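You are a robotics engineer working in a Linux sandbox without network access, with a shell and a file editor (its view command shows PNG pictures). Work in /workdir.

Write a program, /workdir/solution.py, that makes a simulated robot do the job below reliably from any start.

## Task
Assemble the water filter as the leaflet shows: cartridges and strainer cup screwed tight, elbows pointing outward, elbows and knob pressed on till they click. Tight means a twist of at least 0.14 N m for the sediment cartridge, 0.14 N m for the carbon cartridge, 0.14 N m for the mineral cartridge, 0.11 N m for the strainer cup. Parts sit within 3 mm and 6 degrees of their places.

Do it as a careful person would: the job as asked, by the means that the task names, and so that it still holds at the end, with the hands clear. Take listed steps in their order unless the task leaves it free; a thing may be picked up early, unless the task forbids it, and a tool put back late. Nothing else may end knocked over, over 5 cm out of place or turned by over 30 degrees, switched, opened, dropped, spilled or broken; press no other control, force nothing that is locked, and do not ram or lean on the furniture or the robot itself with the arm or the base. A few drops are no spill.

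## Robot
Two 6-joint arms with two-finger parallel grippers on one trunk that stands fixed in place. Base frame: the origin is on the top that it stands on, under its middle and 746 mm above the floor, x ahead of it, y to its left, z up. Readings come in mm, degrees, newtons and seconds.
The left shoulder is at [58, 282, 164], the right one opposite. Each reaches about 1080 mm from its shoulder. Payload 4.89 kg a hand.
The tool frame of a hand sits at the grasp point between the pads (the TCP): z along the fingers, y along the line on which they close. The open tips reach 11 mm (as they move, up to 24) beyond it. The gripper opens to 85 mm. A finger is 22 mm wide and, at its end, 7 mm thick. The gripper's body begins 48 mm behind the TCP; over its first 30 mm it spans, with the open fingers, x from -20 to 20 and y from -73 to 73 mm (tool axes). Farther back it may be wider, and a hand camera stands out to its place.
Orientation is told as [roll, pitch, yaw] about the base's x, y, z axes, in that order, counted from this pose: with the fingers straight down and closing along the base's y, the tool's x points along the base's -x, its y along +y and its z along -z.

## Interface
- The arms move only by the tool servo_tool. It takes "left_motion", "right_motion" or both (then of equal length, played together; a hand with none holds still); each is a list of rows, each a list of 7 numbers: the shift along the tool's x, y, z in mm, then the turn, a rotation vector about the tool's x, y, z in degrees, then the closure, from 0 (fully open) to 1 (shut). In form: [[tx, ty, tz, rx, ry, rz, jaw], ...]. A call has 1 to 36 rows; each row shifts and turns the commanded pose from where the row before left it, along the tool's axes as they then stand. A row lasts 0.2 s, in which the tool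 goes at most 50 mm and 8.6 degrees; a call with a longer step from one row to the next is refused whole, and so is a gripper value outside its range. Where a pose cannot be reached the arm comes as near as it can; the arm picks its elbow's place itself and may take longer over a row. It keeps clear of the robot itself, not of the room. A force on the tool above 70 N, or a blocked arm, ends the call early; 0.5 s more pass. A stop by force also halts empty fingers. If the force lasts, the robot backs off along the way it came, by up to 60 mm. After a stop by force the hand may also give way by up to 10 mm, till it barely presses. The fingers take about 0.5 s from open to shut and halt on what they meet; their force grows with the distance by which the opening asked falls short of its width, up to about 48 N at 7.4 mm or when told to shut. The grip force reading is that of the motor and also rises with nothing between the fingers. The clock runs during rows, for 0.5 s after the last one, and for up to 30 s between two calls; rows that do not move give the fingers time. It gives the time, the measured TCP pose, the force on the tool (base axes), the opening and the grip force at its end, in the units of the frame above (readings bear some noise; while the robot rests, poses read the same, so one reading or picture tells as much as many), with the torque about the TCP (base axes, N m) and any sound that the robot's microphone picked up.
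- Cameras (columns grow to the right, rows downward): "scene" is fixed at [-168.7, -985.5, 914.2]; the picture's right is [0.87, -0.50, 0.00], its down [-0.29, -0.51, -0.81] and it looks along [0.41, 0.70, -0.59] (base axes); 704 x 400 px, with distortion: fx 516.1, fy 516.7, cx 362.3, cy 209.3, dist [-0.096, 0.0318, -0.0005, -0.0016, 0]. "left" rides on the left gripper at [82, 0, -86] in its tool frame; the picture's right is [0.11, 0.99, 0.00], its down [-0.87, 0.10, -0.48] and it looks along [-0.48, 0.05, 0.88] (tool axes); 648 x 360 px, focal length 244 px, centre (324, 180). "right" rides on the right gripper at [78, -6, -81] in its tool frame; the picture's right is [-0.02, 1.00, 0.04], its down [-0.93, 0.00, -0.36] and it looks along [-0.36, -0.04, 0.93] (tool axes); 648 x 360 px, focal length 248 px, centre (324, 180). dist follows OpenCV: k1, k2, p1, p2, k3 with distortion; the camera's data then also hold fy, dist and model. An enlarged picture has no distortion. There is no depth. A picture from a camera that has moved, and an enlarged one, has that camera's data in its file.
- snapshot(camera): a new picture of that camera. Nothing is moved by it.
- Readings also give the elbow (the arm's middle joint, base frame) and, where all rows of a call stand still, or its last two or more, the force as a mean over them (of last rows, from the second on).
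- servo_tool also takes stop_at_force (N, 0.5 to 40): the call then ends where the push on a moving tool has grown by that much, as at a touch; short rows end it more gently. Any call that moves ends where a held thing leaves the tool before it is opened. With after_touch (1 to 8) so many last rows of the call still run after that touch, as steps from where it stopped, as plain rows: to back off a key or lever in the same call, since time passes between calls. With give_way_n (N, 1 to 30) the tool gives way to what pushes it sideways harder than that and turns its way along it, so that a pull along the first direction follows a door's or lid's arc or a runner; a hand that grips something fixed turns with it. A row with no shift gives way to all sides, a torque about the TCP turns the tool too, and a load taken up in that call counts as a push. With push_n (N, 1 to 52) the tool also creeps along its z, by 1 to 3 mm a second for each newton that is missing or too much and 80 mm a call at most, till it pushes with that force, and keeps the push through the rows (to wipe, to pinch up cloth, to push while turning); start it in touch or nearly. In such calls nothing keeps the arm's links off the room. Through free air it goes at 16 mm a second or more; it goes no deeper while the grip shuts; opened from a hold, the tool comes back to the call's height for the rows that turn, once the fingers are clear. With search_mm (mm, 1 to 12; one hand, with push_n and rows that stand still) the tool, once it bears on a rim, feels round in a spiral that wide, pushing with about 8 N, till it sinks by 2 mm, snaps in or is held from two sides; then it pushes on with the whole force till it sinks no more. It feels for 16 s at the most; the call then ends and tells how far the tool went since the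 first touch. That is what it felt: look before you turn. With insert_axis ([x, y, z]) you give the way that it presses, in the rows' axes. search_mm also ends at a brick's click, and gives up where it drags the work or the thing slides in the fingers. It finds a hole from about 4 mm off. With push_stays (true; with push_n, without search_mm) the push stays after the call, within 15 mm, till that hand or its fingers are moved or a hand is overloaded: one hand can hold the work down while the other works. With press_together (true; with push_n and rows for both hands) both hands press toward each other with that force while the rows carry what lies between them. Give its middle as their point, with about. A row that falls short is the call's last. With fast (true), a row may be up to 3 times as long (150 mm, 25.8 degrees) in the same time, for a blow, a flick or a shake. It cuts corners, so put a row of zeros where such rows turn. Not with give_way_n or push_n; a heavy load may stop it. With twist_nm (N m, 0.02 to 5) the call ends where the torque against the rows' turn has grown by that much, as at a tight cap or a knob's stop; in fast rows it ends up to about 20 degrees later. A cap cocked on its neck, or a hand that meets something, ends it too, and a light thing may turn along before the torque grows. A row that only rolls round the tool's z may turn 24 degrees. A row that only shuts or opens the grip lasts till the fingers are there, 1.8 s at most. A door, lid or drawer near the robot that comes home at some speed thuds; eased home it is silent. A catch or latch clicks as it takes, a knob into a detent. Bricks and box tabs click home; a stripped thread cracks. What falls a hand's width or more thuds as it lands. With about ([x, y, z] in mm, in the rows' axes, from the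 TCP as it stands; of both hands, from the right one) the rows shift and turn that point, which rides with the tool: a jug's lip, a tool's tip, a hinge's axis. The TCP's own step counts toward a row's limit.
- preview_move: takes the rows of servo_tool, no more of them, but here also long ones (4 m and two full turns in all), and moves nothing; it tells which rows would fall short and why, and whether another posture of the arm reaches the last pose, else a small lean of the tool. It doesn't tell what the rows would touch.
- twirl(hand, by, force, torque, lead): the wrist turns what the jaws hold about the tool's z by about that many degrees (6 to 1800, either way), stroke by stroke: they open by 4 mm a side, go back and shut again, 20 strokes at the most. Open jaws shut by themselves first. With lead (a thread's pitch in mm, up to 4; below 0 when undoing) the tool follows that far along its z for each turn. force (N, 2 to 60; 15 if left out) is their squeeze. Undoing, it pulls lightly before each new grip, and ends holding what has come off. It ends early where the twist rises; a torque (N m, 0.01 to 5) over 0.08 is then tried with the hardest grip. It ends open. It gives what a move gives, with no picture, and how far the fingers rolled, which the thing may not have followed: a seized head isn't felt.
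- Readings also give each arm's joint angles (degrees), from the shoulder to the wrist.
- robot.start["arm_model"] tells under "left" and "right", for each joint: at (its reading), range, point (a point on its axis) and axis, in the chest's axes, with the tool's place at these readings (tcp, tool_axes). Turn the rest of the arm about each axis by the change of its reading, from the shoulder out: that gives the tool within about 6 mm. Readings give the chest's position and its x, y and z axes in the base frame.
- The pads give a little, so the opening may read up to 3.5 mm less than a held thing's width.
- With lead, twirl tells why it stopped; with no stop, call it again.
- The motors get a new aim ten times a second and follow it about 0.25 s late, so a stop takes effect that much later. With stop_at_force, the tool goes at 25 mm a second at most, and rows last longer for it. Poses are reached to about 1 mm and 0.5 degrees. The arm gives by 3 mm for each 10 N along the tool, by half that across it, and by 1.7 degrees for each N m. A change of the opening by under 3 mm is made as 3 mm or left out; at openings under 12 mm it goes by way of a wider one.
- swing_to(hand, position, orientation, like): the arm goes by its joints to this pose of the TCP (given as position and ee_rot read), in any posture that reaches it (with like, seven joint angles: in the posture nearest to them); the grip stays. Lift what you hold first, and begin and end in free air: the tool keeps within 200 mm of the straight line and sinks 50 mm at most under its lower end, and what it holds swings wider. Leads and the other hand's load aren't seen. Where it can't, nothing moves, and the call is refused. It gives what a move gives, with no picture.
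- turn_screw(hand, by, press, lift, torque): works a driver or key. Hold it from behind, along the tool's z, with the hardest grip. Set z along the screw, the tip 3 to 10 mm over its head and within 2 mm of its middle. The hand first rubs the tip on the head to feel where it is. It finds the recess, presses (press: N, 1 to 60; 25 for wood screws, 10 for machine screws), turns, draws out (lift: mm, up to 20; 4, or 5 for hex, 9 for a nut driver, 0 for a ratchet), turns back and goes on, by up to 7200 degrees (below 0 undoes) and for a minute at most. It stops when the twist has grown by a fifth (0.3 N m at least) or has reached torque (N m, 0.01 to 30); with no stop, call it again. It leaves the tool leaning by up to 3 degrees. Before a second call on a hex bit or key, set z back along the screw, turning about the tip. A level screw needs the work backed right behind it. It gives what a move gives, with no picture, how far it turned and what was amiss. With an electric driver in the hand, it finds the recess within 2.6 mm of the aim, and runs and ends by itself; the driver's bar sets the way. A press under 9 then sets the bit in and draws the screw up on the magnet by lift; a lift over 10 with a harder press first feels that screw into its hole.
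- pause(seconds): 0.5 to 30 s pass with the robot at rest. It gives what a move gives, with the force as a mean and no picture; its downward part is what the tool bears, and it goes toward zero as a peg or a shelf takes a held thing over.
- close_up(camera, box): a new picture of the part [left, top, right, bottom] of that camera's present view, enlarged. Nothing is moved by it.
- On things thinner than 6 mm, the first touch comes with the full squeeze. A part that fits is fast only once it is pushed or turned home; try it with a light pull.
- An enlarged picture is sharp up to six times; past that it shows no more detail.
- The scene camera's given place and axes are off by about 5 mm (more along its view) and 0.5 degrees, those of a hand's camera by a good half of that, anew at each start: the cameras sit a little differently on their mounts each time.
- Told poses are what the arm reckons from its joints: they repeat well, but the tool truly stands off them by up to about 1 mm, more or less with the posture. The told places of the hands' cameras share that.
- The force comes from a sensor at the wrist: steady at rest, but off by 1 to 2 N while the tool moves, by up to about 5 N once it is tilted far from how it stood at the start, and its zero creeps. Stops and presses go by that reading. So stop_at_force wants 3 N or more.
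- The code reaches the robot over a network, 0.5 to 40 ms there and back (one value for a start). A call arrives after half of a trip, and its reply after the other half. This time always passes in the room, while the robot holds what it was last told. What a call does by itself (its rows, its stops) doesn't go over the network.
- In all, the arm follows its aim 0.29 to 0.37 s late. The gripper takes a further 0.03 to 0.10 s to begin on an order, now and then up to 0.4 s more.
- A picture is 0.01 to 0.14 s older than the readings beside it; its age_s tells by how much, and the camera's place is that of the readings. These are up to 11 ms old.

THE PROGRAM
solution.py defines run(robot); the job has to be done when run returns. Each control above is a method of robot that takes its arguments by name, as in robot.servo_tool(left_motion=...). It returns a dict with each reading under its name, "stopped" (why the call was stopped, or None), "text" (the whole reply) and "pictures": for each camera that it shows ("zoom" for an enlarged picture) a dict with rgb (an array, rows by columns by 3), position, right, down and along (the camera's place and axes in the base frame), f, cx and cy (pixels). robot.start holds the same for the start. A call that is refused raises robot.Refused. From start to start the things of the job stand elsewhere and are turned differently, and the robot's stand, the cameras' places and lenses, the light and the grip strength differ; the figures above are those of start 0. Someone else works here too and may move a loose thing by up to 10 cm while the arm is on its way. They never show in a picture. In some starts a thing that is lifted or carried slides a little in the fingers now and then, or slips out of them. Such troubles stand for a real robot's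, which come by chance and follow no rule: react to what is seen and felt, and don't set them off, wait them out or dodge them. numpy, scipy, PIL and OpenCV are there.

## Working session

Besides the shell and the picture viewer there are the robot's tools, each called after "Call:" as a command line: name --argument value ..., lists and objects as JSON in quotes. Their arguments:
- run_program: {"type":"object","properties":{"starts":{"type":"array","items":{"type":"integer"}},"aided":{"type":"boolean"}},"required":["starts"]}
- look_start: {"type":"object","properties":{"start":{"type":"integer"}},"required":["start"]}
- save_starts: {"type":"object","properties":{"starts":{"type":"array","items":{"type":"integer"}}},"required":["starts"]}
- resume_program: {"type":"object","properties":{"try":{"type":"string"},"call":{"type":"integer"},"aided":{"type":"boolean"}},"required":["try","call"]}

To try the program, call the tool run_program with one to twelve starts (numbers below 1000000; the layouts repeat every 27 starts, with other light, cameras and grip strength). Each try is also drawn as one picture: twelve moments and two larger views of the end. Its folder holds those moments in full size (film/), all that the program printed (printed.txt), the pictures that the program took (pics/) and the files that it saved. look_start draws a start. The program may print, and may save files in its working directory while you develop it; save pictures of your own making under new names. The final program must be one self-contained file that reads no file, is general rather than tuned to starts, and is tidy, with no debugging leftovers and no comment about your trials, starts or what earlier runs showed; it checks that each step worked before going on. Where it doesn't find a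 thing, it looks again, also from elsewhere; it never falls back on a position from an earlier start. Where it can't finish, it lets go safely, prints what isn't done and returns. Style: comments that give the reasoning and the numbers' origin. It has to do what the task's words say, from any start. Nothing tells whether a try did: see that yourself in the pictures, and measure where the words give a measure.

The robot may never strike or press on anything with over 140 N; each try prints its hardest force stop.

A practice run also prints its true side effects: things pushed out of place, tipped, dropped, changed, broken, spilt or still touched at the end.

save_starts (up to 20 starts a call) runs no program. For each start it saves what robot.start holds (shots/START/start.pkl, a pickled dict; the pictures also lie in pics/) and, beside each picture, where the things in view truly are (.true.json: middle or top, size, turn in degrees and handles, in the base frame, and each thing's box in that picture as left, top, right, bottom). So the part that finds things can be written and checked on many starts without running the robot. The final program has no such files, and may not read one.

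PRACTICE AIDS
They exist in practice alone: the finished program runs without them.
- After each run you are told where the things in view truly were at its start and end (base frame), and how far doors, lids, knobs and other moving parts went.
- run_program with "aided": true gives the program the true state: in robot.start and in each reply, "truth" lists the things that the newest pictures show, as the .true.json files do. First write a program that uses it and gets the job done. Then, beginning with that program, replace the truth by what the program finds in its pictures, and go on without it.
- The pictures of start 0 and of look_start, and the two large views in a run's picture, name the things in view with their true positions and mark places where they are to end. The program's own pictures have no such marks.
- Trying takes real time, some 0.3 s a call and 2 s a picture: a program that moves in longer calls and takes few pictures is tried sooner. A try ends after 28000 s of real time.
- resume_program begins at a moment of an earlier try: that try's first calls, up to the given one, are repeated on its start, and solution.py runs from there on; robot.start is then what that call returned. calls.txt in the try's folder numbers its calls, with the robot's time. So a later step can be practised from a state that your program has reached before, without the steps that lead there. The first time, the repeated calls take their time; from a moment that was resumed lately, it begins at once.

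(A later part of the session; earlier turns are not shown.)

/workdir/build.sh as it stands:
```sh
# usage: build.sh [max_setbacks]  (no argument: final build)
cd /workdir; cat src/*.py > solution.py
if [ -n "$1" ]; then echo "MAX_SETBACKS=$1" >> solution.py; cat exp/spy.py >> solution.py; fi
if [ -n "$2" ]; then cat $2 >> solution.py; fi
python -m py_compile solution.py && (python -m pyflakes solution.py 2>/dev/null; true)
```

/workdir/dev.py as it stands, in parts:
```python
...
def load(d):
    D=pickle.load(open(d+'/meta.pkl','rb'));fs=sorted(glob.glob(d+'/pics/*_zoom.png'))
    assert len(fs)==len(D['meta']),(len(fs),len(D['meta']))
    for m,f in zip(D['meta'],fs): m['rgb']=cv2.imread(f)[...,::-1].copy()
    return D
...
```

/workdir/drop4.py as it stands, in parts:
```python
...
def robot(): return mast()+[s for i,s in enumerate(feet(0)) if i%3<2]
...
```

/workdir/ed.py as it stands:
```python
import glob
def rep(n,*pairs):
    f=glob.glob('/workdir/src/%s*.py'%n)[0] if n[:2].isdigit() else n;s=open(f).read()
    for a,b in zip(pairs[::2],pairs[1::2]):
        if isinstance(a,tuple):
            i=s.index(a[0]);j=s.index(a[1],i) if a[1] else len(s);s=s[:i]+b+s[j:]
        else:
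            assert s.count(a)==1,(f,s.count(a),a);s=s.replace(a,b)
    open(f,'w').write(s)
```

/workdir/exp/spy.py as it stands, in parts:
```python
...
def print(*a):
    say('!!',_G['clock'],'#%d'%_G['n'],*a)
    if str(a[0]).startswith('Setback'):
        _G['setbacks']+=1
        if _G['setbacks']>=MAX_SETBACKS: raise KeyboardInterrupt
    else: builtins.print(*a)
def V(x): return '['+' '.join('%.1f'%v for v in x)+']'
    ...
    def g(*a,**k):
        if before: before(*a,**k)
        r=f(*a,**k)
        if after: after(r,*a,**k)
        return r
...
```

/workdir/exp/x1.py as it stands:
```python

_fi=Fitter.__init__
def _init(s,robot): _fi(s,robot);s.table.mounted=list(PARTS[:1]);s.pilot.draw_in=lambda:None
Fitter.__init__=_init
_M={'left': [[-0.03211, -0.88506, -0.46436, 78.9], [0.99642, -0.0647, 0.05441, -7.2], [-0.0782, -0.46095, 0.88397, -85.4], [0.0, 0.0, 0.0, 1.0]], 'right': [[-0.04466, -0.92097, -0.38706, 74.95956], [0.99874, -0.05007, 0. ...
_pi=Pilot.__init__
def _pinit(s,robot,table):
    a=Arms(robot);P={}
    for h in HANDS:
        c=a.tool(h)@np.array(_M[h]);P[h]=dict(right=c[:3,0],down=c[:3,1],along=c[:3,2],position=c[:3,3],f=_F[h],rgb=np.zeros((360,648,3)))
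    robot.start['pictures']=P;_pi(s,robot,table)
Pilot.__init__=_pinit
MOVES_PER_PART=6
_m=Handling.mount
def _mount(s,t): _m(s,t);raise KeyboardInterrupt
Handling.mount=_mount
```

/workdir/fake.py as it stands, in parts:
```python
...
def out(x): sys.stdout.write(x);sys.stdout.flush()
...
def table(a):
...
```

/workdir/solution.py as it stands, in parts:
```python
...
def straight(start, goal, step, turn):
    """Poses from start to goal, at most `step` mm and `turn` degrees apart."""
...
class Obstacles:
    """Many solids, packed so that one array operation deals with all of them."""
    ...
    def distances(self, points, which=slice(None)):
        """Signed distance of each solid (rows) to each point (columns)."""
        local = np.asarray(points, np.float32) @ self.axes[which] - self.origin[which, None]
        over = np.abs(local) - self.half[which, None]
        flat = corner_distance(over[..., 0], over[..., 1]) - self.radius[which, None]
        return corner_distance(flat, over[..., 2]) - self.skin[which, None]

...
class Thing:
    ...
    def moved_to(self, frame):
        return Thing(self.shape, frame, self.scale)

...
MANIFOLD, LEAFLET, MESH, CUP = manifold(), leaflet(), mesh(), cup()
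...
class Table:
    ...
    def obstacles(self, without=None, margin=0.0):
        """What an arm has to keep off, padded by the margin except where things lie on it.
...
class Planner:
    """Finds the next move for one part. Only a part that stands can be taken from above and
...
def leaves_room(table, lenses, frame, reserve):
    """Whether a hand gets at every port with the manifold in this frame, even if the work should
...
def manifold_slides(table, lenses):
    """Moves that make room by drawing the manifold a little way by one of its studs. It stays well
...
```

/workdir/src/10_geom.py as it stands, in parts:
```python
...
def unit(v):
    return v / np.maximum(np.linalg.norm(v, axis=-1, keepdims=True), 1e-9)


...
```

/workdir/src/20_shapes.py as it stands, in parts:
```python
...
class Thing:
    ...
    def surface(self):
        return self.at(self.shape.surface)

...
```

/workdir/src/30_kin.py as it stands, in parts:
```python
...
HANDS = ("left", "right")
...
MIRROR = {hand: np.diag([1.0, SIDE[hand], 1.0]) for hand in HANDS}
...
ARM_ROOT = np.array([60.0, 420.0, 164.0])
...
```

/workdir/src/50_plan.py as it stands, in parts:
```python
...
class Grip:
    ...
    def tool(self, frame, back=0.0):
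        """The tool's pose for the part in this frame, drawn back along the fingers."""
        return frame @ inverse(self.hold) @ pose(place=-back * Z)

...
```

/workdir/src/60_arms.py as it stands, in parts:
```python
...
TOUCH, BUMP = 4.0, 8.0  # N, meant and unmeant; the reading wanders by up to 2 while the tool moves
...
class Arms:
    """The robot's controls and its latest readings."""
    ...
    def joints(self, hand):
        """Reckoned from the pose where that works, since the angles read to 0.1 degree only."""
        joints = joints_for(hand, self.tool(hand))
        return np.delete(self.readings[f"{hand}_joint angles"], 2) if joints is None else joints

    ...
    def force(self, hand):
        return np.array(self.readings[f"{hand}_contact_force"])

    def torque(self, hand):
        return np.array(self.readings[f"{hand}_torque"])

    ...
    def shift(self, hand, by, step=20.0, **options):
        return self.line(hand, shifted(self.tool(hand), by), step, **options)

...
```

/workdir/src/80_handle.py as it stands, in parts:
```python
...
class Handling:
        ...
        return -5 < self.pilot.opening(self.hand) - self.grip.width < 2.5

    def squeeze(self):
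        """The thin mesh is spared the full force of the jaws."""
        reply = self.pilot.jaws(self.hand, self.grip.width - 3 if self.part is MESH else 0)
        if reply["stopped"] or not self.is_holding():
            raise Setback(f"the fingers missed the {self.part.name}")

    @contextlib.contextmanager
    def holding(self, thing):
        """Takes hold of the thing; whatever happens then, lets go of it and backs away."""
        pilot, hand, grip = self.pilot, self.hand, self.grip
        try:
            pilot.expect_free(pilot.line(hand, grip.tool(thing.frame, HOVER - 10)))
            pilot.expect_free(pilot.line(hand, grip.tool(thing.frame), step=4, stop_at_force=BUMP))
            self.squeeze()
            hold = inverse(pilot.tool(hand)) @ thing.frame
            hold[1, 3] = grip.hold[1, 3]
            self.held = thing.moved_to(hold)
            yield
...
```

View /tmp/o.png

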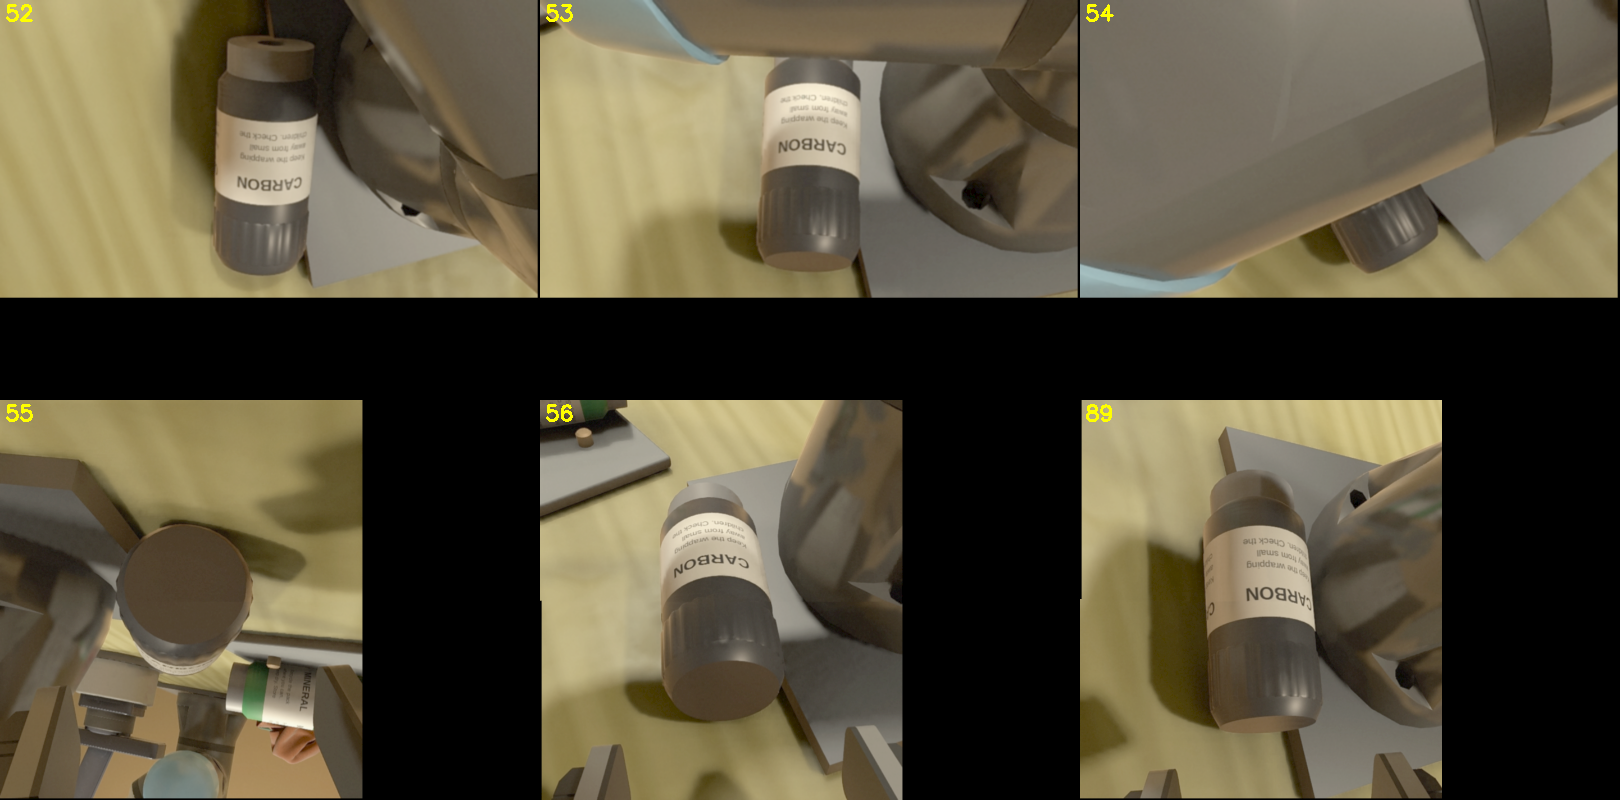

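```bash
cd /workdir && head -3 runs/064_start612/calls.txt; grep -n " 98[5-9]\.[0-9] s" runs/064_start612/calls.txt; cat > exp/x2.py <<'EOF'

def run(robot):
    A=Arms(robot);A.asked_opening['left']=0
    def show(tag): builtins.print(tag,V(A.tool('left')[:3,3]),V(A.force('left')),np.round(A.torque('left'),2).tolist(),A.readings['stopped'])
    show('start')
    for i in range(16):
        A.shift('left',2*Z);show('up')
        if np.linalg.norm(A.force('left'))>16: break
    r=robot.snapshot(camera='left');builtins.print([(t['centre'],t['yaw'],t['tilt']) for t in r['truth'] if 'carbon' in t['name']],A.joints('left'))
    robot.snapshot(camera='scene')
    for i in range(3):
        A.shift('left',3*X);show('out')
    for i in range(6):
        A.shift('left',4*Z,stop_at_force=12);show('up')
EOF
sh build.sh 4 exp/x2.py
```

```text
1 1.2 s servo_tool
2 2.8 s servo_tool
3 4.6 s servo_tool
638:638 985.9 s servo_tool
639:639 987.1 s servo_tool
640:640 988.6 s servo_tool
641:641 989.8 s servo_tool
```

Call:
resume_program --try "064_start612" --call 639 --aided true

```text
start 612: the program ran to its end; ended at 1011 s after 22 calls; force stops 0; side effects: wf carbon is still touched; picture: runs/065_start612/film.png
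truly, at the start (base frame, mm): filter manifold middle [387.0, 41.0, 15.0], turned -90.0 degrees; mesh strainer middle [496.0, -113.0, 6.0], turned 12.0 degrees; sediment cartridge middle [341.0, 223.0, 19.0], turned -142.0 degrees; carbon cartridge middle [380.0, 329.0, 23.0], turned 27.0 degrees; mineral cartridge middle [228.0, 227.0, 23.0], turned 85.0 degrees; strainer cup middle [377.0, -242.0, 16.0], turned -35.0 degrees; red elbow middle [413.0, -195.0, 10.0], turned 160.0 degrees; blue elbow middle [497.0, -162.0, 1.0], turned 18.0 degrees; flow knob middle [263.0, -260.0, 12.0], turned 175.0 degrees; fittings board middle [352.0, -193.0, -1.0], turned -91.0 degrees; water filter leaflet middle [619.0, 82.0, 124.0], turned -84.0 degrees; cartridge board middle [284.0, 283.0, -1.0], turned -74.0 degrees
truly, at the end (base frame, mm): filter manifold middle [387.0, 42.0, 15.0], turned -90.0 degrees; mesh strainer middle [496.0, -113.0, 6.0], turned 12.0 degrees; sediment cartridge middle [414.0, 119.0, 80.0], turned 32.0 degrees; carbon cartridge middle [185.0, 429.0, 48.0], turned 142.0 degrees; mineral cartridge middle [228.0, 227.0, 23.0], turned 85.0 degrees; strainer cup middle [377.0, -242.0, 16.0], turned -35.0 degrees; red elbow middle [413.0, -195.0, 10.0], turned 160.0 degrees; blue elbow middle [497.0, -162.0, 1.0], turned 18.0 degrees; flow knob middle [263.0, -260.0, 12.0], turned 175.0 degrees; cartridge board middle [284.0, 284.0, -1.0], turned -74.0 degrees
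start [191.5 482.6 24.2] [1.6 0.7 1.7] [0.09, 0.12, -0.09] None
up [191.4 482.5 25.6] [0.8 0.0 -0.8] [0.16, 0.07, -0.05] None
up [191.5 482.3 28.4] [0.6 0.1 -1.0] [0.13, 0.06, -0.01] None
up [192.1 482.8 29.8] [1.8 -0.5 -2.3] [0.2, 0.06, -0.04] None
up [192.4 483.3 31.9] [2.8 0.7 -4.3] [0.37, -0.04, 0.03] None
up [192.6 483.1 32.9] [3.6 1.8 -4.3] [0.36, -0.03, 0.04] None
up [192.9 483.4 36.1] [5.7 0.7 -4.3] [0.41, -0.05, 0.15] None
up [193.0 483.4 38.0] [6.5 0.6 -5.9] [0.44, -0.09, 0.19] None
up [193.3 483.5 39.5] [7.3 0.8 -5.7] [0.46, -0.11, 0.23] None
up [193.3 483.4 41.2] [6.8 0.6 -6.1] [0.43, -0.19, 0.31] None
up [193.7 483.4 42.0] [5.7 0.7 -12.6] [0.46, -0.47, 0.2] None
up [193.7 483.0 42.9] [6.6 1.0 -18.4] [0.42, -0.63, 0.1] None
[([178.0, 429.0, 22.0], 144.0, 76)] [-75.3   6.2 142.3  89.3  94.9  13.2]
out [195.4 482.6 44.5] [4.2 0.4 -10.8] [0.43, -0.37, 0.0] None
out [197.6 482.5 45.8] [0.7 -0.3 -0.7] [0.18, 0.05, -0.05] None
out [200.9 482.2 46.2] [0.1 -0.4 -0.9] [0.18, 0.02, 0.01] None
up [201.7 483.0 50.7] [0.8 -0.5 -1.3] [0.13, 0.09, -0.07] None
up [201.4 482.9 54.4] [1.1 -0.6 -1.1] [0.16, 0.11, -0.12] None
up [201.1 483.1 58.4] [2.9 -1.0 -1.8] [0.24, -0.03, 0.07] None
up [201.5 482.6 62.0] [2.5 -0.9 -1.5] [0.25, 0.05, -0.08] None
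up [201.5 482.7 66.1] [1.4 -1.4 -0.7] [0.26, 0.05, -0.1] None
up [201.6 483.0 70.4] [2.0 -0.1 -1.7] [0.17, 0.03, 0.0] None
```

```bash
cd /workdir && ls runs/065_start612/pics | tail -5; python - <<'EOF'
import cv2,glob,numpy as np
fs=sorted(glob.glob('/workdir/runs/065_start612/pics/*.png'))[-2:]
ims=[cv2.resize(cv2.imread(f),(900,500),interpolation=cv2.INTER_CUBIC) for f in fs]
cv2.imwrite('/tmp/o.png',(255*(np.hstack(ims)/255)**.6).astype('u1'))
EOF
```

```text
703_left.json
703_left.png
704_scene.json
704_scene.png
```

View /tmp/o.png

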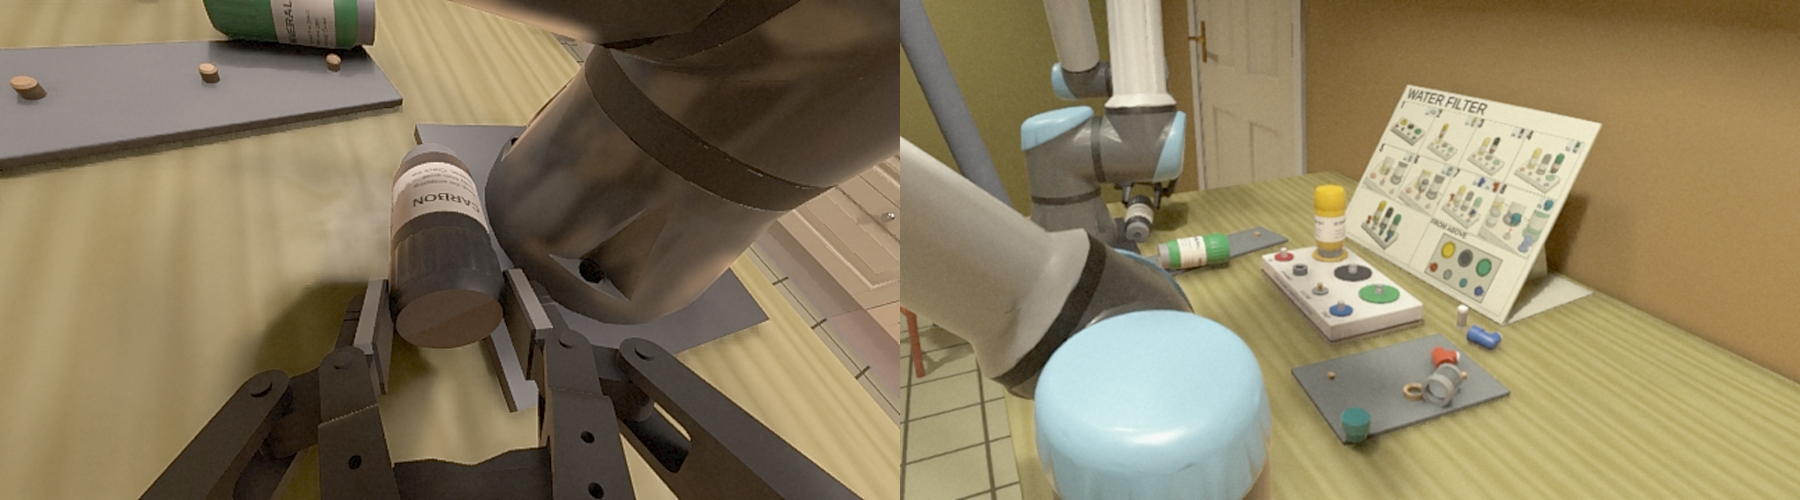

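```bash
cd /workdir && export OMP_NUM_THREADS=1 OPENBLAS_NUM_THREADS=1; python - <<'EOF'
from ed import rep
rep('80','''    @contextlib.contextmanager
    def lifted(self, thing):
        """Lifts the held part. After a setback it is put back, rather than let go in the air."""
''','''    def draw_off_feet(self, thing):
        """Within about 110 mm of a foot's axis, part or finger catches on the way up. So the part
        is first drawn out to 135 mm, which leaves room for a finger beside it."""
        for foot in (MIRROR[hand] @ ARM_ROOT for hand in HANDS):
            away = min((thing.surface() - foot) * [1, 1, 0], key=np.linalg.norm)
            if np.linalg.norm(away) < 130:
                self.pilot.shift(self.hand, 135 * unit(away) - away + 2 * Z, 3, stop_at_force=BUMP)

    @contextlib.contextmanager
    def lifted(self, thing):
        """Lifts the held part. After a setback it is put back, rather than let go in the air."""
        self.draw_off_feet(thing)
''')
EOF
awk 'length>100' src/*.py; sh build.sh 4 exp/x1.py
```

```text
(no output)
```

Call:
resume_program --try "061_start612" --call 281 --aided true

```text
start 612: the program ran to its end; ended at 1074 s after 435 calls; force stops 0; side effects: none; picture: runs/066_start612/film.png
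truly, at the start (base frame, mm): filter manifold middle [387.0, 41.0, 15.0], turned -90.0 degrees; mesh strainer middle [496.0, -113.0, 6.0], turned 12.0 degrees; sediment cartridge middle [341.0, 223.0, 19.0], turned -142.0 degrees; carbon cartridge middle [380.0, 329.0, 23.0], turned 27.0 degrees; mineral cartridge middle [228.0, 227.0, 23.0], turned 85.0 degrees; strainer cup middle [377.0, -242.0, 16.0], turned -35.0 degrees; red elbow middle [413.0, -195.0, 10.0], turned 160.0 degrees; blue elbow middle [497.0, -162.0, 1.0], turned 18.0 degrees; flow knob middle [263.0, -260.0, 12.0], turned 175.0 degrees; fittings board middle [352.0, -193.0, -1.0], turned -91.0 degrees; water filter leaflet middle [619.0, 82.0, 124.0], turned -84.0 degrees; cartridge board middle [284.0, 283.0, -1.0], turned -74.0 degrees
truly, at the end (base frame, mm): filter manifold middle [388.0, 42.0, 15.0], turned -90.0 degrees; mesh strainer middle [496.0, -113.0, 6.0], turned 12.0 degrees; sediment cartridge middle [414.0, 119.0, 80.0], turned 32.0 degrees; carbon cartridge middle [415.0, 42.0, 80.0], turned 134.0 degrees; mineral cartridge middle [228.0, 227.0, 23.0], turned 85.0 degrees; strainer cup middle [377.0, -242.0, 16.0], turned -35.0 degrees; red elbow middle [413.0, -195.0, 10.0], turned 160.0 degrees; blue elbow middle [497.0, -162.0, 1.0], turned 18.0 degrees; flow knob middle [263.0, -260.0, 12.0], turned 175.0 degrees; water filter leaflet middle [619.0, 82.0, 124.0], turned -84.0 degrees; fittings board middle [352.0, -193.0, -1.0], turned -91.0 degrees; cartridge board middle [284.0, 284.0, -1.0], turned -74.0 degrees
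```

```bash
cd /workdir; awk '/^MOVE/{p=1} /^SURVEY/{p=0} p||/close carb/||/^!!/||/^END/' runs/066_start612/log.txt | sed -e 's/\.0\([] ]\)/\1/g; s/-0\([] ]\)/0\1/g; s/^ *//' | cut -c1-140 | head -60; grep -E '^(!!|END)' runs/066_start612/log.txt; diff -r old/src_v11 src; ls runs | tail -3
```

```text
close carb [149.1 369.2 15.6] lean90.2 ERR[0.1 0.2 1.6] 0.2 w122 q0.28 v25
MOVE 764 #286 carbon cartridge right 35 slide [184.5 377.6 15.7] lean 90 slant 25>25 w0.0/0.0
#288 796 l n10 [181.7 352.6 470.4] [37.7 0.1 -35] F[0.3 -0.1 1.7] Mz0.06 w59.2/0 
#289 798 r n2 [405.2 -580.8 353.6] [-2.8 8.3 -80.7] F[-0.2 -0.3 1.3] Mz-0.03 w0.0/33 
#291 805 r n31 [132.8 279.7 190.5] [-0.1 -24.9 136.3] F[-0.3 -0.8 0.4] Mz-0.07 w0.0/32 
#292 810 r n13 stop=8 [132.8 279.8 90.2] [-0.1 -25 136.3] F[-0.7 -0.6 1.2] Mz-0.08 w0.0/33 
inspect carb [148.3 368.9 15.5] lean89.9 ERR[-0.7 -0.1 1.5] -0.1 q0.34 v56
#294 811 r n3 [133.4 283.7 79.3] [-0.1 -25 136.8] F[-0.5 -0.7 1.6] Mz-0.08 w0.0/33 
#295 815 r n16 stop=8 [117 299.4 30.1] [-0.2 -25 137.3] F[-0.9 -0.6 0.6] Mz-0.08 w0.0/33 
#296 816 r n2 [117 299.4 30.2] [-0.2 -25 137.3] F[-0.5 -0.7 0.7] Mz-0.07 w0.0/33 
#297 824 r n36 stop=8 [165.5 352 30] [-0.1 -25 136.3] F[-0.3 -1.2 0.2] Mz-0.08 w0.0/33 
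#298 826 r n7 stop=8 [172.7 359.4 30.9] [-0.1 -25 136.3] F[-0.7 -0.6 1.4] Mz-0.09 w0.0/33 
#299 827 r n3 stop=8 [171.8 358.4 30.9] [-0.1 -25 135.8] F[-0.2 -0.4 1.2] Mz-0.05 w0.0/32 
#300 828 r n2 [171.8 358.3 30.9] [-0.1 -25 135.8] F[-0.5 -0.6 1.4] Mz-0.08 w0.0/34 
#301 830 r n8 [192.2 338.3 88.7] [-0.1 -25 135.8] F[-1.1 -0.6 0.9] Mz-0.08 w0.0/33 
#302 832 r n8 [192.1 338 200] [-0.1 -25 135.8] F[-1.2 -0.8 0.7] Mz-0.12 w0.0/33 
close carb [175.5 429.9 15.5] lean90.1 ERR[0.5 -0.1 1.5] 0.1 w135 q0.26 v66
MOVE 919 #370 carbon cartridge left 0 put [200 100 -8.2] lean 0 slant 68>22 w47.3/59.3
#371 934 l n2 [209 466.7 249.3] [-4.2 15.8 49.1] F[0.6 -0.2 0.2] Mz-0.02 w59.2/0 
#373 937 l n10 [201.3 544 190.9] [-0.6 67.6 77.2] F[1 -0.9 1.2] Mz-0.12 w59.2/0 
#374 944 l n16 stop=8 [201.9 544.1 48.4] [-0.6 67.5 77.1] F[0.4 -0.3 2] Mz-0.01 w59.2/0 
inspect carb [175.8 432.7 15.5] lean89.5 ERR[0.8 2.7 1.5] -0.5 q0.35 v67
#377 945 l n3 [199.2 537.5 44.4] [0.3 66.9 77.4] F[0.5 -0.4 1.7] Mz-0.02 w59.2/0 
#378 949 l n16 stop=8 [187.8 488.7 22.8] [0.3 66.9 77.4] F[1.5 -0.9 1.5] Mz-0.16 w59.2/0 
#379 951 l n2 [187.7 488.8 22.8] [0.3 66.9 77.4] F[1.6 -0.5 2.8] Mz-0.18 w45.5/50 
#380 955 l n19 stop=8 [234.5 478.8 25.3] [0.3 66.8 77.4] F[0.7 -1.1 -0.2] Mz-0.08 w45.5/49 
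#381 957 l n8 stop=8 [234.4 478.8 55.2] [0.6 67.1 77.7] F[0.9 -0.7 -0.5] Mz-0.09 w45.5/50 
#383 962 l n20 [196.1 94.1 256.2] [-0.2 -22.5 77.5] F[0.4 0.8 -0.8] Mz0.02 w45.5/50 
#384 968 l n15 stop=8 [197 93.7 132.5] [-0.2 -22.5 77.5] F[0.1 0.5 -0.7] Mz0.02 w45.5/49 
hold carb [199.3 101.8 72] lean1 ERR[-0.7 -0.2 0] 0 d[0.1 -0.8 3.3][0.4 0.5 -0.6] q0.29,0.44 v68
#387 970 l n4 stop=8 [197.8 91.5 125.2] [0.4 -23.2 76.6] F[0.1 0.3 -0.7] Mz0.03 w45.5/49 
#388 974 l n18 stop=4 [198.1 90.7 105] [0.4 -23.2 76.6] F[-0.4 -0.2 0.9] Mz-0.01 w45.5/50 : F
#389 975 l n2 [198.1 90.8 105] [0.4 -23.2 76.6] F[0.1 -0.2 0.7] Mz0.02 w59.7/0 
#390 977 l n8 [192.6 65.7 165] [0.4 -23.2 76.6] F[0 1 0.4] Mz0.00 w59.7/0 
MOVE 977 #390 carbon cartridge left 0 mount slant 0>0 w47.3/59.3
#391 979 l n2 [192.6 65.7 165] [0.4 -23.2 76.6] F[0.1 0.9 0.3] Mz0.00 w59.7/0 
#393 983 l n16 stop=8 [200.1 99.8 158.6] [0 0.1 -15.2] F[0.5 -0.4 0.2] Mz0.01 w59.7/0 
inspect carb [200.7 100.3 44.9] lean0 ERR[-0.3 0.3 0.9] 0 q0.46 v69
#396 984 l n3 [200.6 100.6 149.1] [0 0.1 -14.7] F[0.8 0.1 0.9] Mz0.01 w59.7/0 
#397 988 l n16 stop=8 [201.1 100.4 94.7] [0 -0.3 -15.2] F[0.3 -0.2 0.9] Mz0.01 w59.7/0 
#398 990 l n2 [201.1 100.4 95] [0 -0.3 -15.2] F[0.3 -0.6 0.7] Mz0.02 w45.5/50 
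#399 992 l n8 stop=8 [200.5 100.6 124.3] [0 -0.3 -15.2] F[0.4 -0.5 -1.6] Mz0.00 w45.5/50 
#401 994 l n8 [415.5 42.4 175] [0 0 4.9] F[0.2 -0.2 -1.7] Mz0.01 w45.5/49 
#402 995 l n2 stop=8 [415.3 42.4 174.9] [-0.1 -0.1 4.9] F[0.1 -0.1 -1.6] Mz0.01 w45.5/49 
hold carb [414.7 42.4 124.7] lean0.3 ERR[-0.3 0.4 0.7] 0.3 d[0.1 0.2 0.1][0 0.1 0] q0.44,0.44 v70
inspect mani [387.5 42 15.4] lean0 ERR[0.5 0 0.8] yaw0 s0.965/0.966 q0.57 v71
#409 997 l n3 [414.6 41.3 171.4] [0.4 -0.3 4.9] F[0.3 -0.4 -0.7] Mz0.01 w45.5/50 
#410 999 l n7 stop=8 [415.1 42.4 147.9] [-0.3 -0.4 4.9] F[0.1 -0.1 -0.8] Mz0.01 w45.5/49 
#411 1001 l n16 stop=4 [415.1 42 138.6] [-0.1 -0.5 4.9] F[0.3 -0.3 -1.8] Mz0.02 w45.5/49 : F
offer above 7.8
sink above 7.8
arc 342
#412 1008 l n26 push=12 twis=0.1 [414.5 42.1 136.4] [-0.1 -0.5 157.8] F[-5.8 3.7 10] Mz0.04 w45.5/50 
#413 1009 l n2 [414.5 42.2 136.4] [-0.1 -0.5 157.8] F[-0.1 -0.4 0.3] Mz0.00 w54.8/0 
#414 1017 l n36 [415.2 42.1 127.7] [-0.1 -0.3 7.8] F[0.1 -0.6 0.8] Mz0.00 w54.8/0 
#415 1022 l n24 [415.1 42.3 127.7] [0.2 0.1 139.7] F[0.6 -0.4 0.5] Mz0.00 w54.8/0 
#416 1024 l n2 [415 42.1 127.9] [0.2 0.1 139.7] F[0.8 -0.2 0.5] Mz-0.02 w45.5/50 
#417 1036 l n36 push=12 twis=0.1 [414.9 42 124.6] [0.2 0.1 -146.1] F[-2.3 1.9 10.1] Mz0.04 w45.5/50 
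#418 1038 l n7 push=12 twis=0.1 [415 42.2 124] [0.2 0.1 158] F[-3.3 2.1 12.6] Mz0.05 w45.5/49 
#419 1039 l n2 [415 42.2 124] [0.2 0.1 158] F[0.4 0 0.7] Mz0.00 w54.8/0 
END 1073.0 real 876 setbacks 0
diff -r old/src_v11/35_room.py src/35_room.py
26,27c26,27
< def feet():
<     """The arms' feet on their plates."""
---
> def feet(margin=SELF_MARGIN):
>     """The arms' feet, padded by the margin, on their plates."""
30c30
<         drum(place, 64 + SELF_MARGIN, 0, 250), drum(place, 78 + SELF_MARGIN, 0, 50),
---
>         drum(place, 64 + margin, 0, 250), drum(place, 78 + margin, 0, 50),
diff -r old/src_v11/50_plan.py src/50_plan.py
120,121c120,121
<     yaws = (180, 90, -90, 0)
<     for lean, aside, height, yaw in itertools.product(leans, (0, 7, -7), heights, yaws):
---
>     asides = (0, 7, -7, 18, -18) if np.ptp(points[:, 1]) > 28 else (0, 7, -7)  # 7 mm of overlap
>     for lean, aside, height, yaw in itertools.product(leans, asides, heights, (180, 90, -90, 0)):
285c285
<         others = Obstacles(self.table.obstacles(self.part))
---
>         others = Obstacles(self.table.obstacles(self.part) + mast() + feet(0))
299,301c299,305
<         """Some run just along the manifold's sides, the only way out of a groove beside it."""
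<         directions = spokes(16) @ self.table.things[MANIFOLD].frame[:3, :3].T
<         return [distance * direction for distance in distances for direction in directions]
---
>         """Some run just along the manifold's sides, the only way out of a groove beside it. None
>         takes the part out toward the table's edges, beyond where the first scans reach."""
>         base, middle = self.table.things[MANIFOLD].frame, self.table.things[self.part].middle()
>         for distance, direction in itertools.product(distances, spokes(16) @ base[:3, :3].T):
>             x, y, _ = middle + distance * direction - base[1, 3] * Y
>             if (x > 20 or direction[0] > 0) and (abs(y) < 450 or y * direction[1] < 0):
>                 yield distance * direction
326c330
<         others = Obstacles(self.table.solids(self.part, *BOARDS) + mast())
---
>         others = Obstacles(self.table.solids(self.part, *BOARDS) + mast() + feet(0))
diff -r old/src_v11/80_handle.py src/80_handle.py
42a43
>             tool = self.move.goal @ inverse(self.held.frame)
44,45c45,48
<                 self.pilot.line(self.hand, self.move.goal @ inverse(self.held.frame), step=2,
<                                 turn=1, stop_at_force=DRAG if self.part is MANIFOLD else BUMP)
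---
>                 reply = self.pilot.line(self.hand, tool, step=2, turn=1,
>                                         stop_at_force=DRAG if self.part is MANIFOLD else BUMP)
>         if reply["stopped"]:
>             raise Setback(f"the {self.part.name} does not slide that way")
112a116,123
>     def draw_off_feet(self, thing):
>         """Within about 110 mm of a foot's axis, part or finger catches on the way up. So the part
>         is first drawn out to 135 mm, which leaves room for a finger beside it."""
>         for foot in (MIRROR[hand] @ ARM_ROOT for hand in HANDS):
>             away = min((thing.surface() - foot) * [1, 1, 0], key=np.linalg.norm)
>             if np.linalg.norm(away) < 130:
>                 self.pilot.shift(self.hand, 135 * unit(away) - away + 2 * Z, 3, stop_at_force=BUMP)
> 
115a127
>         self.draw_off_feet(thing)
064_start612
065_start612
066_start612
```

```bash
cd /workdir && export OMP_NUM_THREADS=1 OPENBLAS_NUM_THREADS=1; cat > t46.py <<'EOF'
from fake import *
new=Planner.can_slide
def old(self,thing,goal):
    others = Obstacles(self.table.obstacles(self.part))
    gaps = np.array([others.distances(thing.moved_to(frame).surface() + 3 * Z).min(axis=1) for frame in straight(thing.frame, goal, 8, 3)])
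    return np.all(gaps > np.minimum(gaps[0], 1.5) - 1)
for L in range(27):
    T=table(str(L))
    if leaves_room(T,lens,T.things[MANIFOLD].frame,3): continue
    r=[]
    for f in (old,new):
        Planner.can_slide=f;m=next(manifold_slides(T,lens),None);r.append(m and (m.goal-T.things[MANIFOLD].frame)[:2,3])
    out('%d %s\n'%(L,r))
EOF
timeout 550 python t46.py; sh build.sh; cp solution.py old/solution_v12.py; rm -rf old/src_v12; cp -r src old/src_v12; tail -12 solution.py; grep -n "open(\|pickle\|truth" solution.py
```

```text
1 [array([ 31.13, -24.37]), array([ 31.13, -24.37])]
11 [array([24.72, -1.31]), array([24.72, -1.31])]
12 [array([ 9.29, -1.05]), array([ 9.29, -1.05])]
16 [array([34.2 ,  0.46]), array([34.2 ,  0.46])]
        for hand in HANDS:
            self.pilot.make_way_for(hand)


def run(robot):
    fitter = Fitter(robot)
    try:
        fitter.assemble()
    except Setback as setback:
        print(f"The arms stay where they are: {setback}.")
    missing = ", ".join(part.name for part in fitter.table.loose())
    print(f"Not done: {missing}." if missing else "The filter is assembled.")
1126:        def is_open(places):
1132:        known = [thing for thing in self.on_port(part) if is_open(thing.middle())]
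1133:        return self.best_among(part, part.rests(), spots[is_open(spots)], views, known)
```

```bash
cd /workdir && cmp solution.py old/solution_v12.py && echo final-build; ls runs | tail -2
```

```text
final-build
065_start612
066_start612
```

Call:
run_program --starts '[649,652,655,659,661,664]'

```text
start 649: the program ran to its end; ended at 3180 s after 2153 calls; force stops 0; side effects: none; picture: runs/067_start649/film.png
truly, at the start (base frame, mm): filter manifold middle [212.0, -68.0, 25.0], turned 178.0 degrees; mesh strainer middle [291.0, -269.0, 25.0], turned -180.0 degrees; sediment cartridge middle [228.0, 225.0, 67.0], turned 131.0 degrees; carbon cartridge middle [330.0, 246.0, 34.0], turned -116.0 degrees; mineral cartridge middle [151.0, 177.0, 33.0], turned 153.0 degrees; strainer cup middle [259.0, -217.0, 26.0], turned -165.0 degrees; red elbow middle [163.0, -205.0, 19.0], turned -153.0 degrees; blue elbow middle [363.0, -279.0, 10.0], turned 148.0 degrees; water filter leaflet middle [524.0, 0.0, 131.0], turned -96.0 degrees; fittings board middle [224.0, -255.0, 8.0], turned -84.0 degrees
truly, at the end (base frame, mm): filter manifold middle [215.0, -92.0, 25.0], turned -172.0 degrees; sediment cartridge middle [304.0, -110.0, 97.0], turned 37.0 degrees; carbon cartridge middle [219.0, -122.0, 97.0], turned 2.0 degrees; mineral cartridge middle [135.0, -134.0, 97.0], turned -68.0 degrees; strainer cup middle [247.0, -43.0, 58.0], turned -32.0 degrees; red elbow middle [323.0, -32.0, 59.0], turned -172.0 degrees; blue elbow middle [96.0, -63.0, 59.0], turned -173.0 degrees; flow knob middle [69.0, -316.0, 14.0], turned 162.0 degrees
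Setback: the fingers missed the red elbow.
Setback: stopped in row 17 (right hand): the held thing left the tool; the commanded pose is now the measured one.
Setback: stopped in row 15 (left hand): the held thing left the tool; the commanded pose is now the measured one.
Setback: no hand gets at the flow knob.
Setback: no hand gets at the flow knob.
Setback: no hand gets at the flow knob.
Setback: no hand gets at the flow knob.
Setback: no hand gets at the flow knob.
Setback: no hand gets at the flow knob.
Setback: no hand gets at the flow knob.
Setback: no hand gets at the flow knob.
Setback: no hand gets at the flow knob.
Setback: no hand gets at the flow knob.
Setback: no hand gets at the flow knob.
Setback: no hand gets at the flow knob.
Setback: no hand gets at the flow knob.
Setback: no hand gets at the flow knob.
Setback: no hand gets at the flow knob.
Setback: no hand gets at the flow knob.
Setback: no hand gets at the flow knob.
Setback: no hand gets at the flow knob.
Not done: flow knob.

start 652: the program ran to its end; ended at 1524 s after 885 calls; force stops 0; side effects: none; picture: runs/067_start652/film.png
truly, at the start (base frame, mm): filter manifold middle [279.0, 88.0, 24.0], turned 85.0 degrees; mesh strainer middle [404.0, -92.0, 15.0], turned 4.0 degrees; sediment cartridge middle [347.0, 333.0, 31.0], turned -10.0 degrees; carbon cartridge middle [426.0, 301.0, 62.0], turned 83.0 degrees; mineral cartridge middle [268.0, 283.0, 31.0], turned -180.0 degrees; strainer cup middle [302.0, -60.0, 15.0], turned 81.0 degrees; red elbow middle [333.0, -189.0, 18.0], turned -172.0 degrees; blue elbow middle [440.0, -144.0, 9.0], turned 8.0 degrees; flow knob middle [233.0, -236.0, 21.0], turned -127.0 degrees; water filter leaflet middle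 [606.0, 127.0, 131.0], turned -93.0 degrees; fittings board middle [295.0, -168.0, 7.0], turned -94.0 degrees; cartridge board middle [345.0, 304.0, 7.0], turned -92.0 degrees
truly, at the end (base frame, mm): filter manifold middle [277.0, 89.0, 24.0], turned 85.0 degrees; mesh strainer middle [314.0, 49.0, 48.0], turned 28.0 degrees; sediment cartridge middle [242.0, 12.0, 90.0], turned 7.0 degrees; carbon cartridge middle [249.0, 91.0, 90.0], turned 56.0 degrees; mineral cartridge middle [256.0, 170.0, 90.0], turned -159.0 degrees; strainer cup middle [315.0, 49.0, 53.0], turned 51.0 degrees; red elbow middle [308.0, -21.0, 54.0], turned 85.0 degrees; blue elbow middle [328.0, 190.0, 54.0], turned 85.0 degrees; flow knob middle [321.0, 120.0, 48.0], turned -102.0 degrees
Setback: the mineral cartridge is not where it was thought to be.
The filter is assembled.

start 655: the program ran to its end; ended at 1354 s after 805 calls; force stops 0; side effects: none; picture: runs/067_start655/film.png
truly, at the start (base frame, mm): filter manifold middle [288.0, 72.0, 18.0], turned 75.0 degrees; mesh strainer middle [383.0, -122.0, 18.0], turned 168.0 degrees; sediment cartridge middle [395.0, 320.0, 59.0], turned 76.0 degrees; carbon cartridge middle [309.0, 317.0, 59.0], turned -7.0 degrees; mineral cartridge middle [262.0, 275.0, 27.0], turned 79.0 degrees; strainer cup middle [322.0, -172.0, 19.0], turned 72.0 degrees; red elbow middle [368.0, -229.0, 12.0], turned 78.0 degrees; blue elbow middle [395.0, -181.0, 12.0], turned 173.0 degrees; flow knob middle [263.0, -234.0, 15.0], turned 57.0 degrees; water filter leaflet middle [590.0, 53.0, 125.0], turned -95.0 degrees; fittings board middle [329.0, -177.0, 1.0], turned -93.0 degrees; cartridge board middle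 [309.0, 317.0, 1.0], turned -88.0 degrees
truly, at the end (base frame, mm): filter manifold middle [287.0, 73.0, 18.0], turned 75.0 degrees; mesh strainer middle [319.0, 25.0, 45.0], turned -178.0 degrees; sediment cartridge middle [237.0, 0.0, 89.0], turned -36.0 degrees; carbon cartridge middle [259.0, 81.0, 89.0], turned -109.0 degrees; mineral cartridge middle [281.0, 162.0, 89.0], turned 38.0 degrees; strainer cup middle [320.0, 25.0, 50.0], turned -95.0 degrees; red elbow middle [300.0, -47.0, 51.0], turned 75.0 degrees; blue elbow middle [359.0, 170.0, 51.0], turned 75.0 degrees; flow knob middle [339.0, 98.0, 45.0], turned 86.0 degrees
Setback: the fingers missed the flow knob.
The filter is assembled.

start 659: the program ran to its end; ended at 1831 s after 1148 calls; force stops 0; side effects: none; picture: runs/067_start659/film.png
truly, at the start (base frame, mm): filter manifold middle [241.0, -5.0, 16.0], turned -173.0 degrees; mesh strainer middle [239.0, -336.0, 16.0], turned 174.0 degrees; sediment cartridge middle [256.0, 232.0, 24.0], turned -85.0 degrees; carbon cartridge middle [378.0, 134.0, 15.0], turned -79.0 degrees; mineral cartridge middle [178.0, 177.0, 24.0], turned 63.0 degrees; strainer cup middle [250.0, -213.0, 17.0], turned -7.0 degrees; red elbow middle [224.0, -271.0, 10.0], turned -19.0 degrees; blue elbow middle [378.0, -193.0, 1.0], turned -68.0 degrees; water filter leaflet middle [517.0, -52.0, 123.0], turned -95.0 degrees; cartridge board middle [263.0, 210.0, -1.0], turned -88.0 degrees; fittings board middle [228.0, -282.0, -1.0], turned -93.0 degrees
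truly, at the end (base frame, mm): filter manifold middle [264.0, -8.0, 16.0], turned -171.0 degrees; mesh strainer middle [294.0, 40.0, 42.0], turned -167.0 degrees; sediment cartridge middle [350.0, -23.0, 85.0], turned -113.0 degrees; carbon cartridge middle [269.0, -36.0, 85.0], turned 117.0 degrees; mineral cartridge middle [187.0, -49.0, 85.0], turned 86.0 degrees; strainer cup middle [294.0, 41.0, 47.0], turned 147.0 degrees; red elbow middle [367.0, 52.0, 48.0], turned -172.0 degrees; blue elbow middle [148.0, 18.0, 48.0], turned -170.0 degrees; flow knob middle [221.0, 29.0, 42.0], turned 150.0 degrees
Setback: stopped in row 5 (right hand): the held thing left the tool; the commanded pose is now the measured one.
Setback: stopped in row 21 (right hand): the held thing left the tool; the commanded pose is now the measured one.
Setback: stopped in row 6 (left hand): the held thing left the tool; the commanded pose is now the measured one.
Setback: stopped in row 4 (right hand): the held thing left the tool; the commanded pose is now the measured one.
The filter is assembled.

start 661: the program ran to its end; ended at 1285 s after 756 calls; force stops 0; side effects: none; picture: runs/067_start661/film.png
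truly, at the start (base frame, mm): filter manifold middle [289.0, -14.0, 15.0], turned -101.0 degrees; mesh strainer middle [354.0, -266.0, 15.0], turned -139.0 degrees; sediment cartridge middle [457.0, 246.0, 14.0], turned 4.0 degrees; carbon cartridge middle [361.0, 163.0, 23.0], turned 59.0 degrees; mineral cartridge middle [135.0, 164.0, 14.0], turned -60.0 degrees; strainer cup middle [279.0, -210.0, 15.0], turned 9.0 degrees; red elbow middle [204.0, -156.0, 1.0], turned -110.0 degrees; blue elbow middle [379.0, -293.0, 9.0], turned -162.0 degrees; flow knob middle [239.0, -283.0, 12.0], turned -159.0 degrees; water filter leaflet middle [583.0, 52.0, 123.0], turned -90.0 degrees; cartridge board middle [281.0, 196.0, -1.0], turned -96.0 degrees; fittings board middle [287.0, -277.0, -1.0], turned -90.0 degrees
truly, at the end (base frame, mm): filter manifold middle [289.0, -13.0, 15.0], turned -101.0 degrees; mesh strainer middle [255.0, 29.0, 39.0], turned -89.0 degrees; sediment cartridge middle [330.0, 58.0, 80.0], turned 159.0 degrees; carbon cartridge middle [316.0, -18.0, 80.0], turned -70.0 degrees; mineral cartridge middle [301.0, -94.0, 80.0], turned 130.0 degrees; strainer cup middle [255.0, 29.0, 44.0], turned -19.0 degrees; red elbow middle [268.0, 97.0, 45.0], turned -101.0 degrees; blue elbow middle [230.0, -108.0, 45.0], turned -100.0 degrees; flow knob middle [242.0, -40.0, 39.0], turned -112.0 degrees
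The filter is assembled.

start 664: the program ran to its end; ended at 1465 s after 842 calls; force stops 0; side effects: none; picture: runs/067_start664/film.png
truly, at the start (base frame, mm): filter manifold middle [221.0, -27.0, 16.0], turned -29.0 degrees; mesh strainer middle [267.0, -271.0, 16.0], turned -131.0 degrees; sediment cartridge middle [284.0, 148.0, 14.0], turned -125.0 degrees; carbon cartridge middle [458.0, 326.0, 15.0], turned -147.0 degrees; mineral cartridge middle [181.0, 186.0, 23.0], turned -154.0 degrees; strainer cup middle [328.0, -192.0, 12.0], turned 150.0 degrees; red elbow middle [376.0, -284.0, 2.0], turned -85.0 degrees; blue elbow middle [325.0, -303.0, 5.0], turned 163.0 degrees; flow knob middle [174.0, -315.0, 13.0], turned 0.0 degrees; water filter leaflet middle [514.0, -38.0, 125.0], turned -95.0 degrees; fittings board middle [219.0, -286.0, 0.0], turned -98.0 degrees
truly, at the end (base frame, mm): filter manifold middle [255.0, -25.0, 16.0], turned -32.0 degrees; mesh strainer middle [206.0, -40.0, 39.0], turned -133.0 degrees; sediment cartridge middle [206.0, 38.0, 79.0], turned -15.0 degrees; carbon cartridge middle [269.0, -3.0, 79.0], turned -175.0 degrees; mineral cartridge middle [333.0, -43.0, 79.0], turned -159.0 degrees; strainer cup middle [205.0, -40.0, 44.0], turned 99.0 degrees; red elbow middle [149.0, -4.0, 45.0], turned -33.0 degrees; blue elbow middle [319.0, -112.0, 45.0], turned -31.0 degrees; flow knob middle [262.0, -76.0, 40.0], turned -1.0 degrees
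The filter is assembled.
```

```bash
cd /workdir; export OMP_NUM_THREADS=1 OPENBLAS_NUM_THREADS=1; python - <<'EOF'
import pickle,numpy as np,json,glob
np.set_printoptions(precision=1,suppress=True)
for k,v in pickle.load(open('tables/1.pkl','rb')).items(): print(k,v[0][:3,3],v[0][:3,2],round(v[1],3))
run='067_start649'
calls=[l.split() for l in open(f'runs/{run}/calls.txt')]
cl=[(int(c[0]),float(c[1])) for c in calls if c[3].startswith('close')]
files=sorted(glob.glob(f'runs/{run}/pics/*zoom*.json'),key=lambda f:int(f.split('/')[-1].split('_')[0]))
last=None;o=[]
groups=[]
for (n,t),f in zip(cl,files):
    c=json.load(open(f));p=np.array(c['position'])
    if last is None or np.linalg.norm(p-last)>1: groups.append([n,t,p,0,c])
    groups[-1][3]+=1;last=p
for n,t,p,k,c in groups:
    if k<=2:
        d=np.array(c['along'])+(324-c['cx'])/c['f']*np.array(c['right'])+(180-c['cy'])/c['f']*np.array(c['down']);g=p+d*(15-p[2])/d[2]
        if g[1]<-250 and g[0]<230 and n<1400: print(n,int(t),p.round(),g[:2].round())
EOF
```

```text
manifold [211.5 -68.3  -1. ] [0. 0. 1.] 1.065
leaflet [428.5  10.   -1. ] [0. 0. 1.] 1
sediment cartridge [227.9 224.8   7.3] [-0.  0.  1.] 1.065
mineral cartridge [121.7 126.3  31.7] [0.5 0.9 0. ] 1.065
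red elbow [ 167.  -225.5   21.1] [-0.5  0.9 -0.1] 1.065
blue elbow [ 357.6 -299.    11.5] [ 0.5  0.8 -0. ] 1.065
flow knob [ 160.3 -327.7    8.4] [-0.  0.  1.] 1.065
carbon cartridge [383.1 220.1  32.4] [-0.9  0.4  0. ] 1.065
strainer cup [ 280.  -211.6   26.4] [-1.  -0.3 -0. ] 1.065
mesh strainer [ 291.  -269.3    9. ] [0. 0. 1.] 1.065
cartridge board [229.2 223.6  -1. ] [0. 0. 1.] 1.065
fittings board [ 225.1 -255.3   -1. ] [0. 0. 1.] 1.065
191 254 [ 209. -206.  349.] [ 157. -331.]
194 258 [ 220. -448.  349.] [ 157. -323.]
197 263 [ 160. -329.  368.] [ 160. -327.]
892 1575 [ 295. -254.  134.] [ 144. -334.]
1040 1741 [ -51. -346.  343.] [  71. -325.]
1043 1746 [ 118. -202.  342.] [  69. -323.]
1046 1750 [  -3. -224.  343.] [  71. -324.]
1105 1824 [ -51. -343.  347.] [  71. -322.]
1108 1829 [ 118. -198.  349.] [  66. -324.]
1111 1832 [  -4. -222.  348.] [  69. -323.]
1170 1906 [ -52. -338.  339.] [  67. -315.]
1173 1912 [ 118. -193.  339.] [  70. -312.]
1176 1915 [  -5. -214.  339.] [  67. -313.]
1235 1988 [ -50. -335.  340.] [  69. -315.]
1238 1994 [ 119. -192.  340.] [  71. -312.]
1241 1997 [  -3. -213.  340.] [  68. -313.]
1300 2070 [ -52. -336.  340.] [  68. -314.]
1303 2075 [ 118. -192.  340.] [  71. -312.]
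1306 2079 [  -4. -214.  340.] [  67. -313.]
1365 2152 [ -52. -335.  340.] [  67. -315.]
1368 2158 [ 119. -193.  339.] [  70. -312.]
1371 2161 [  -4. -215.  337.] [  67. -313.]
```

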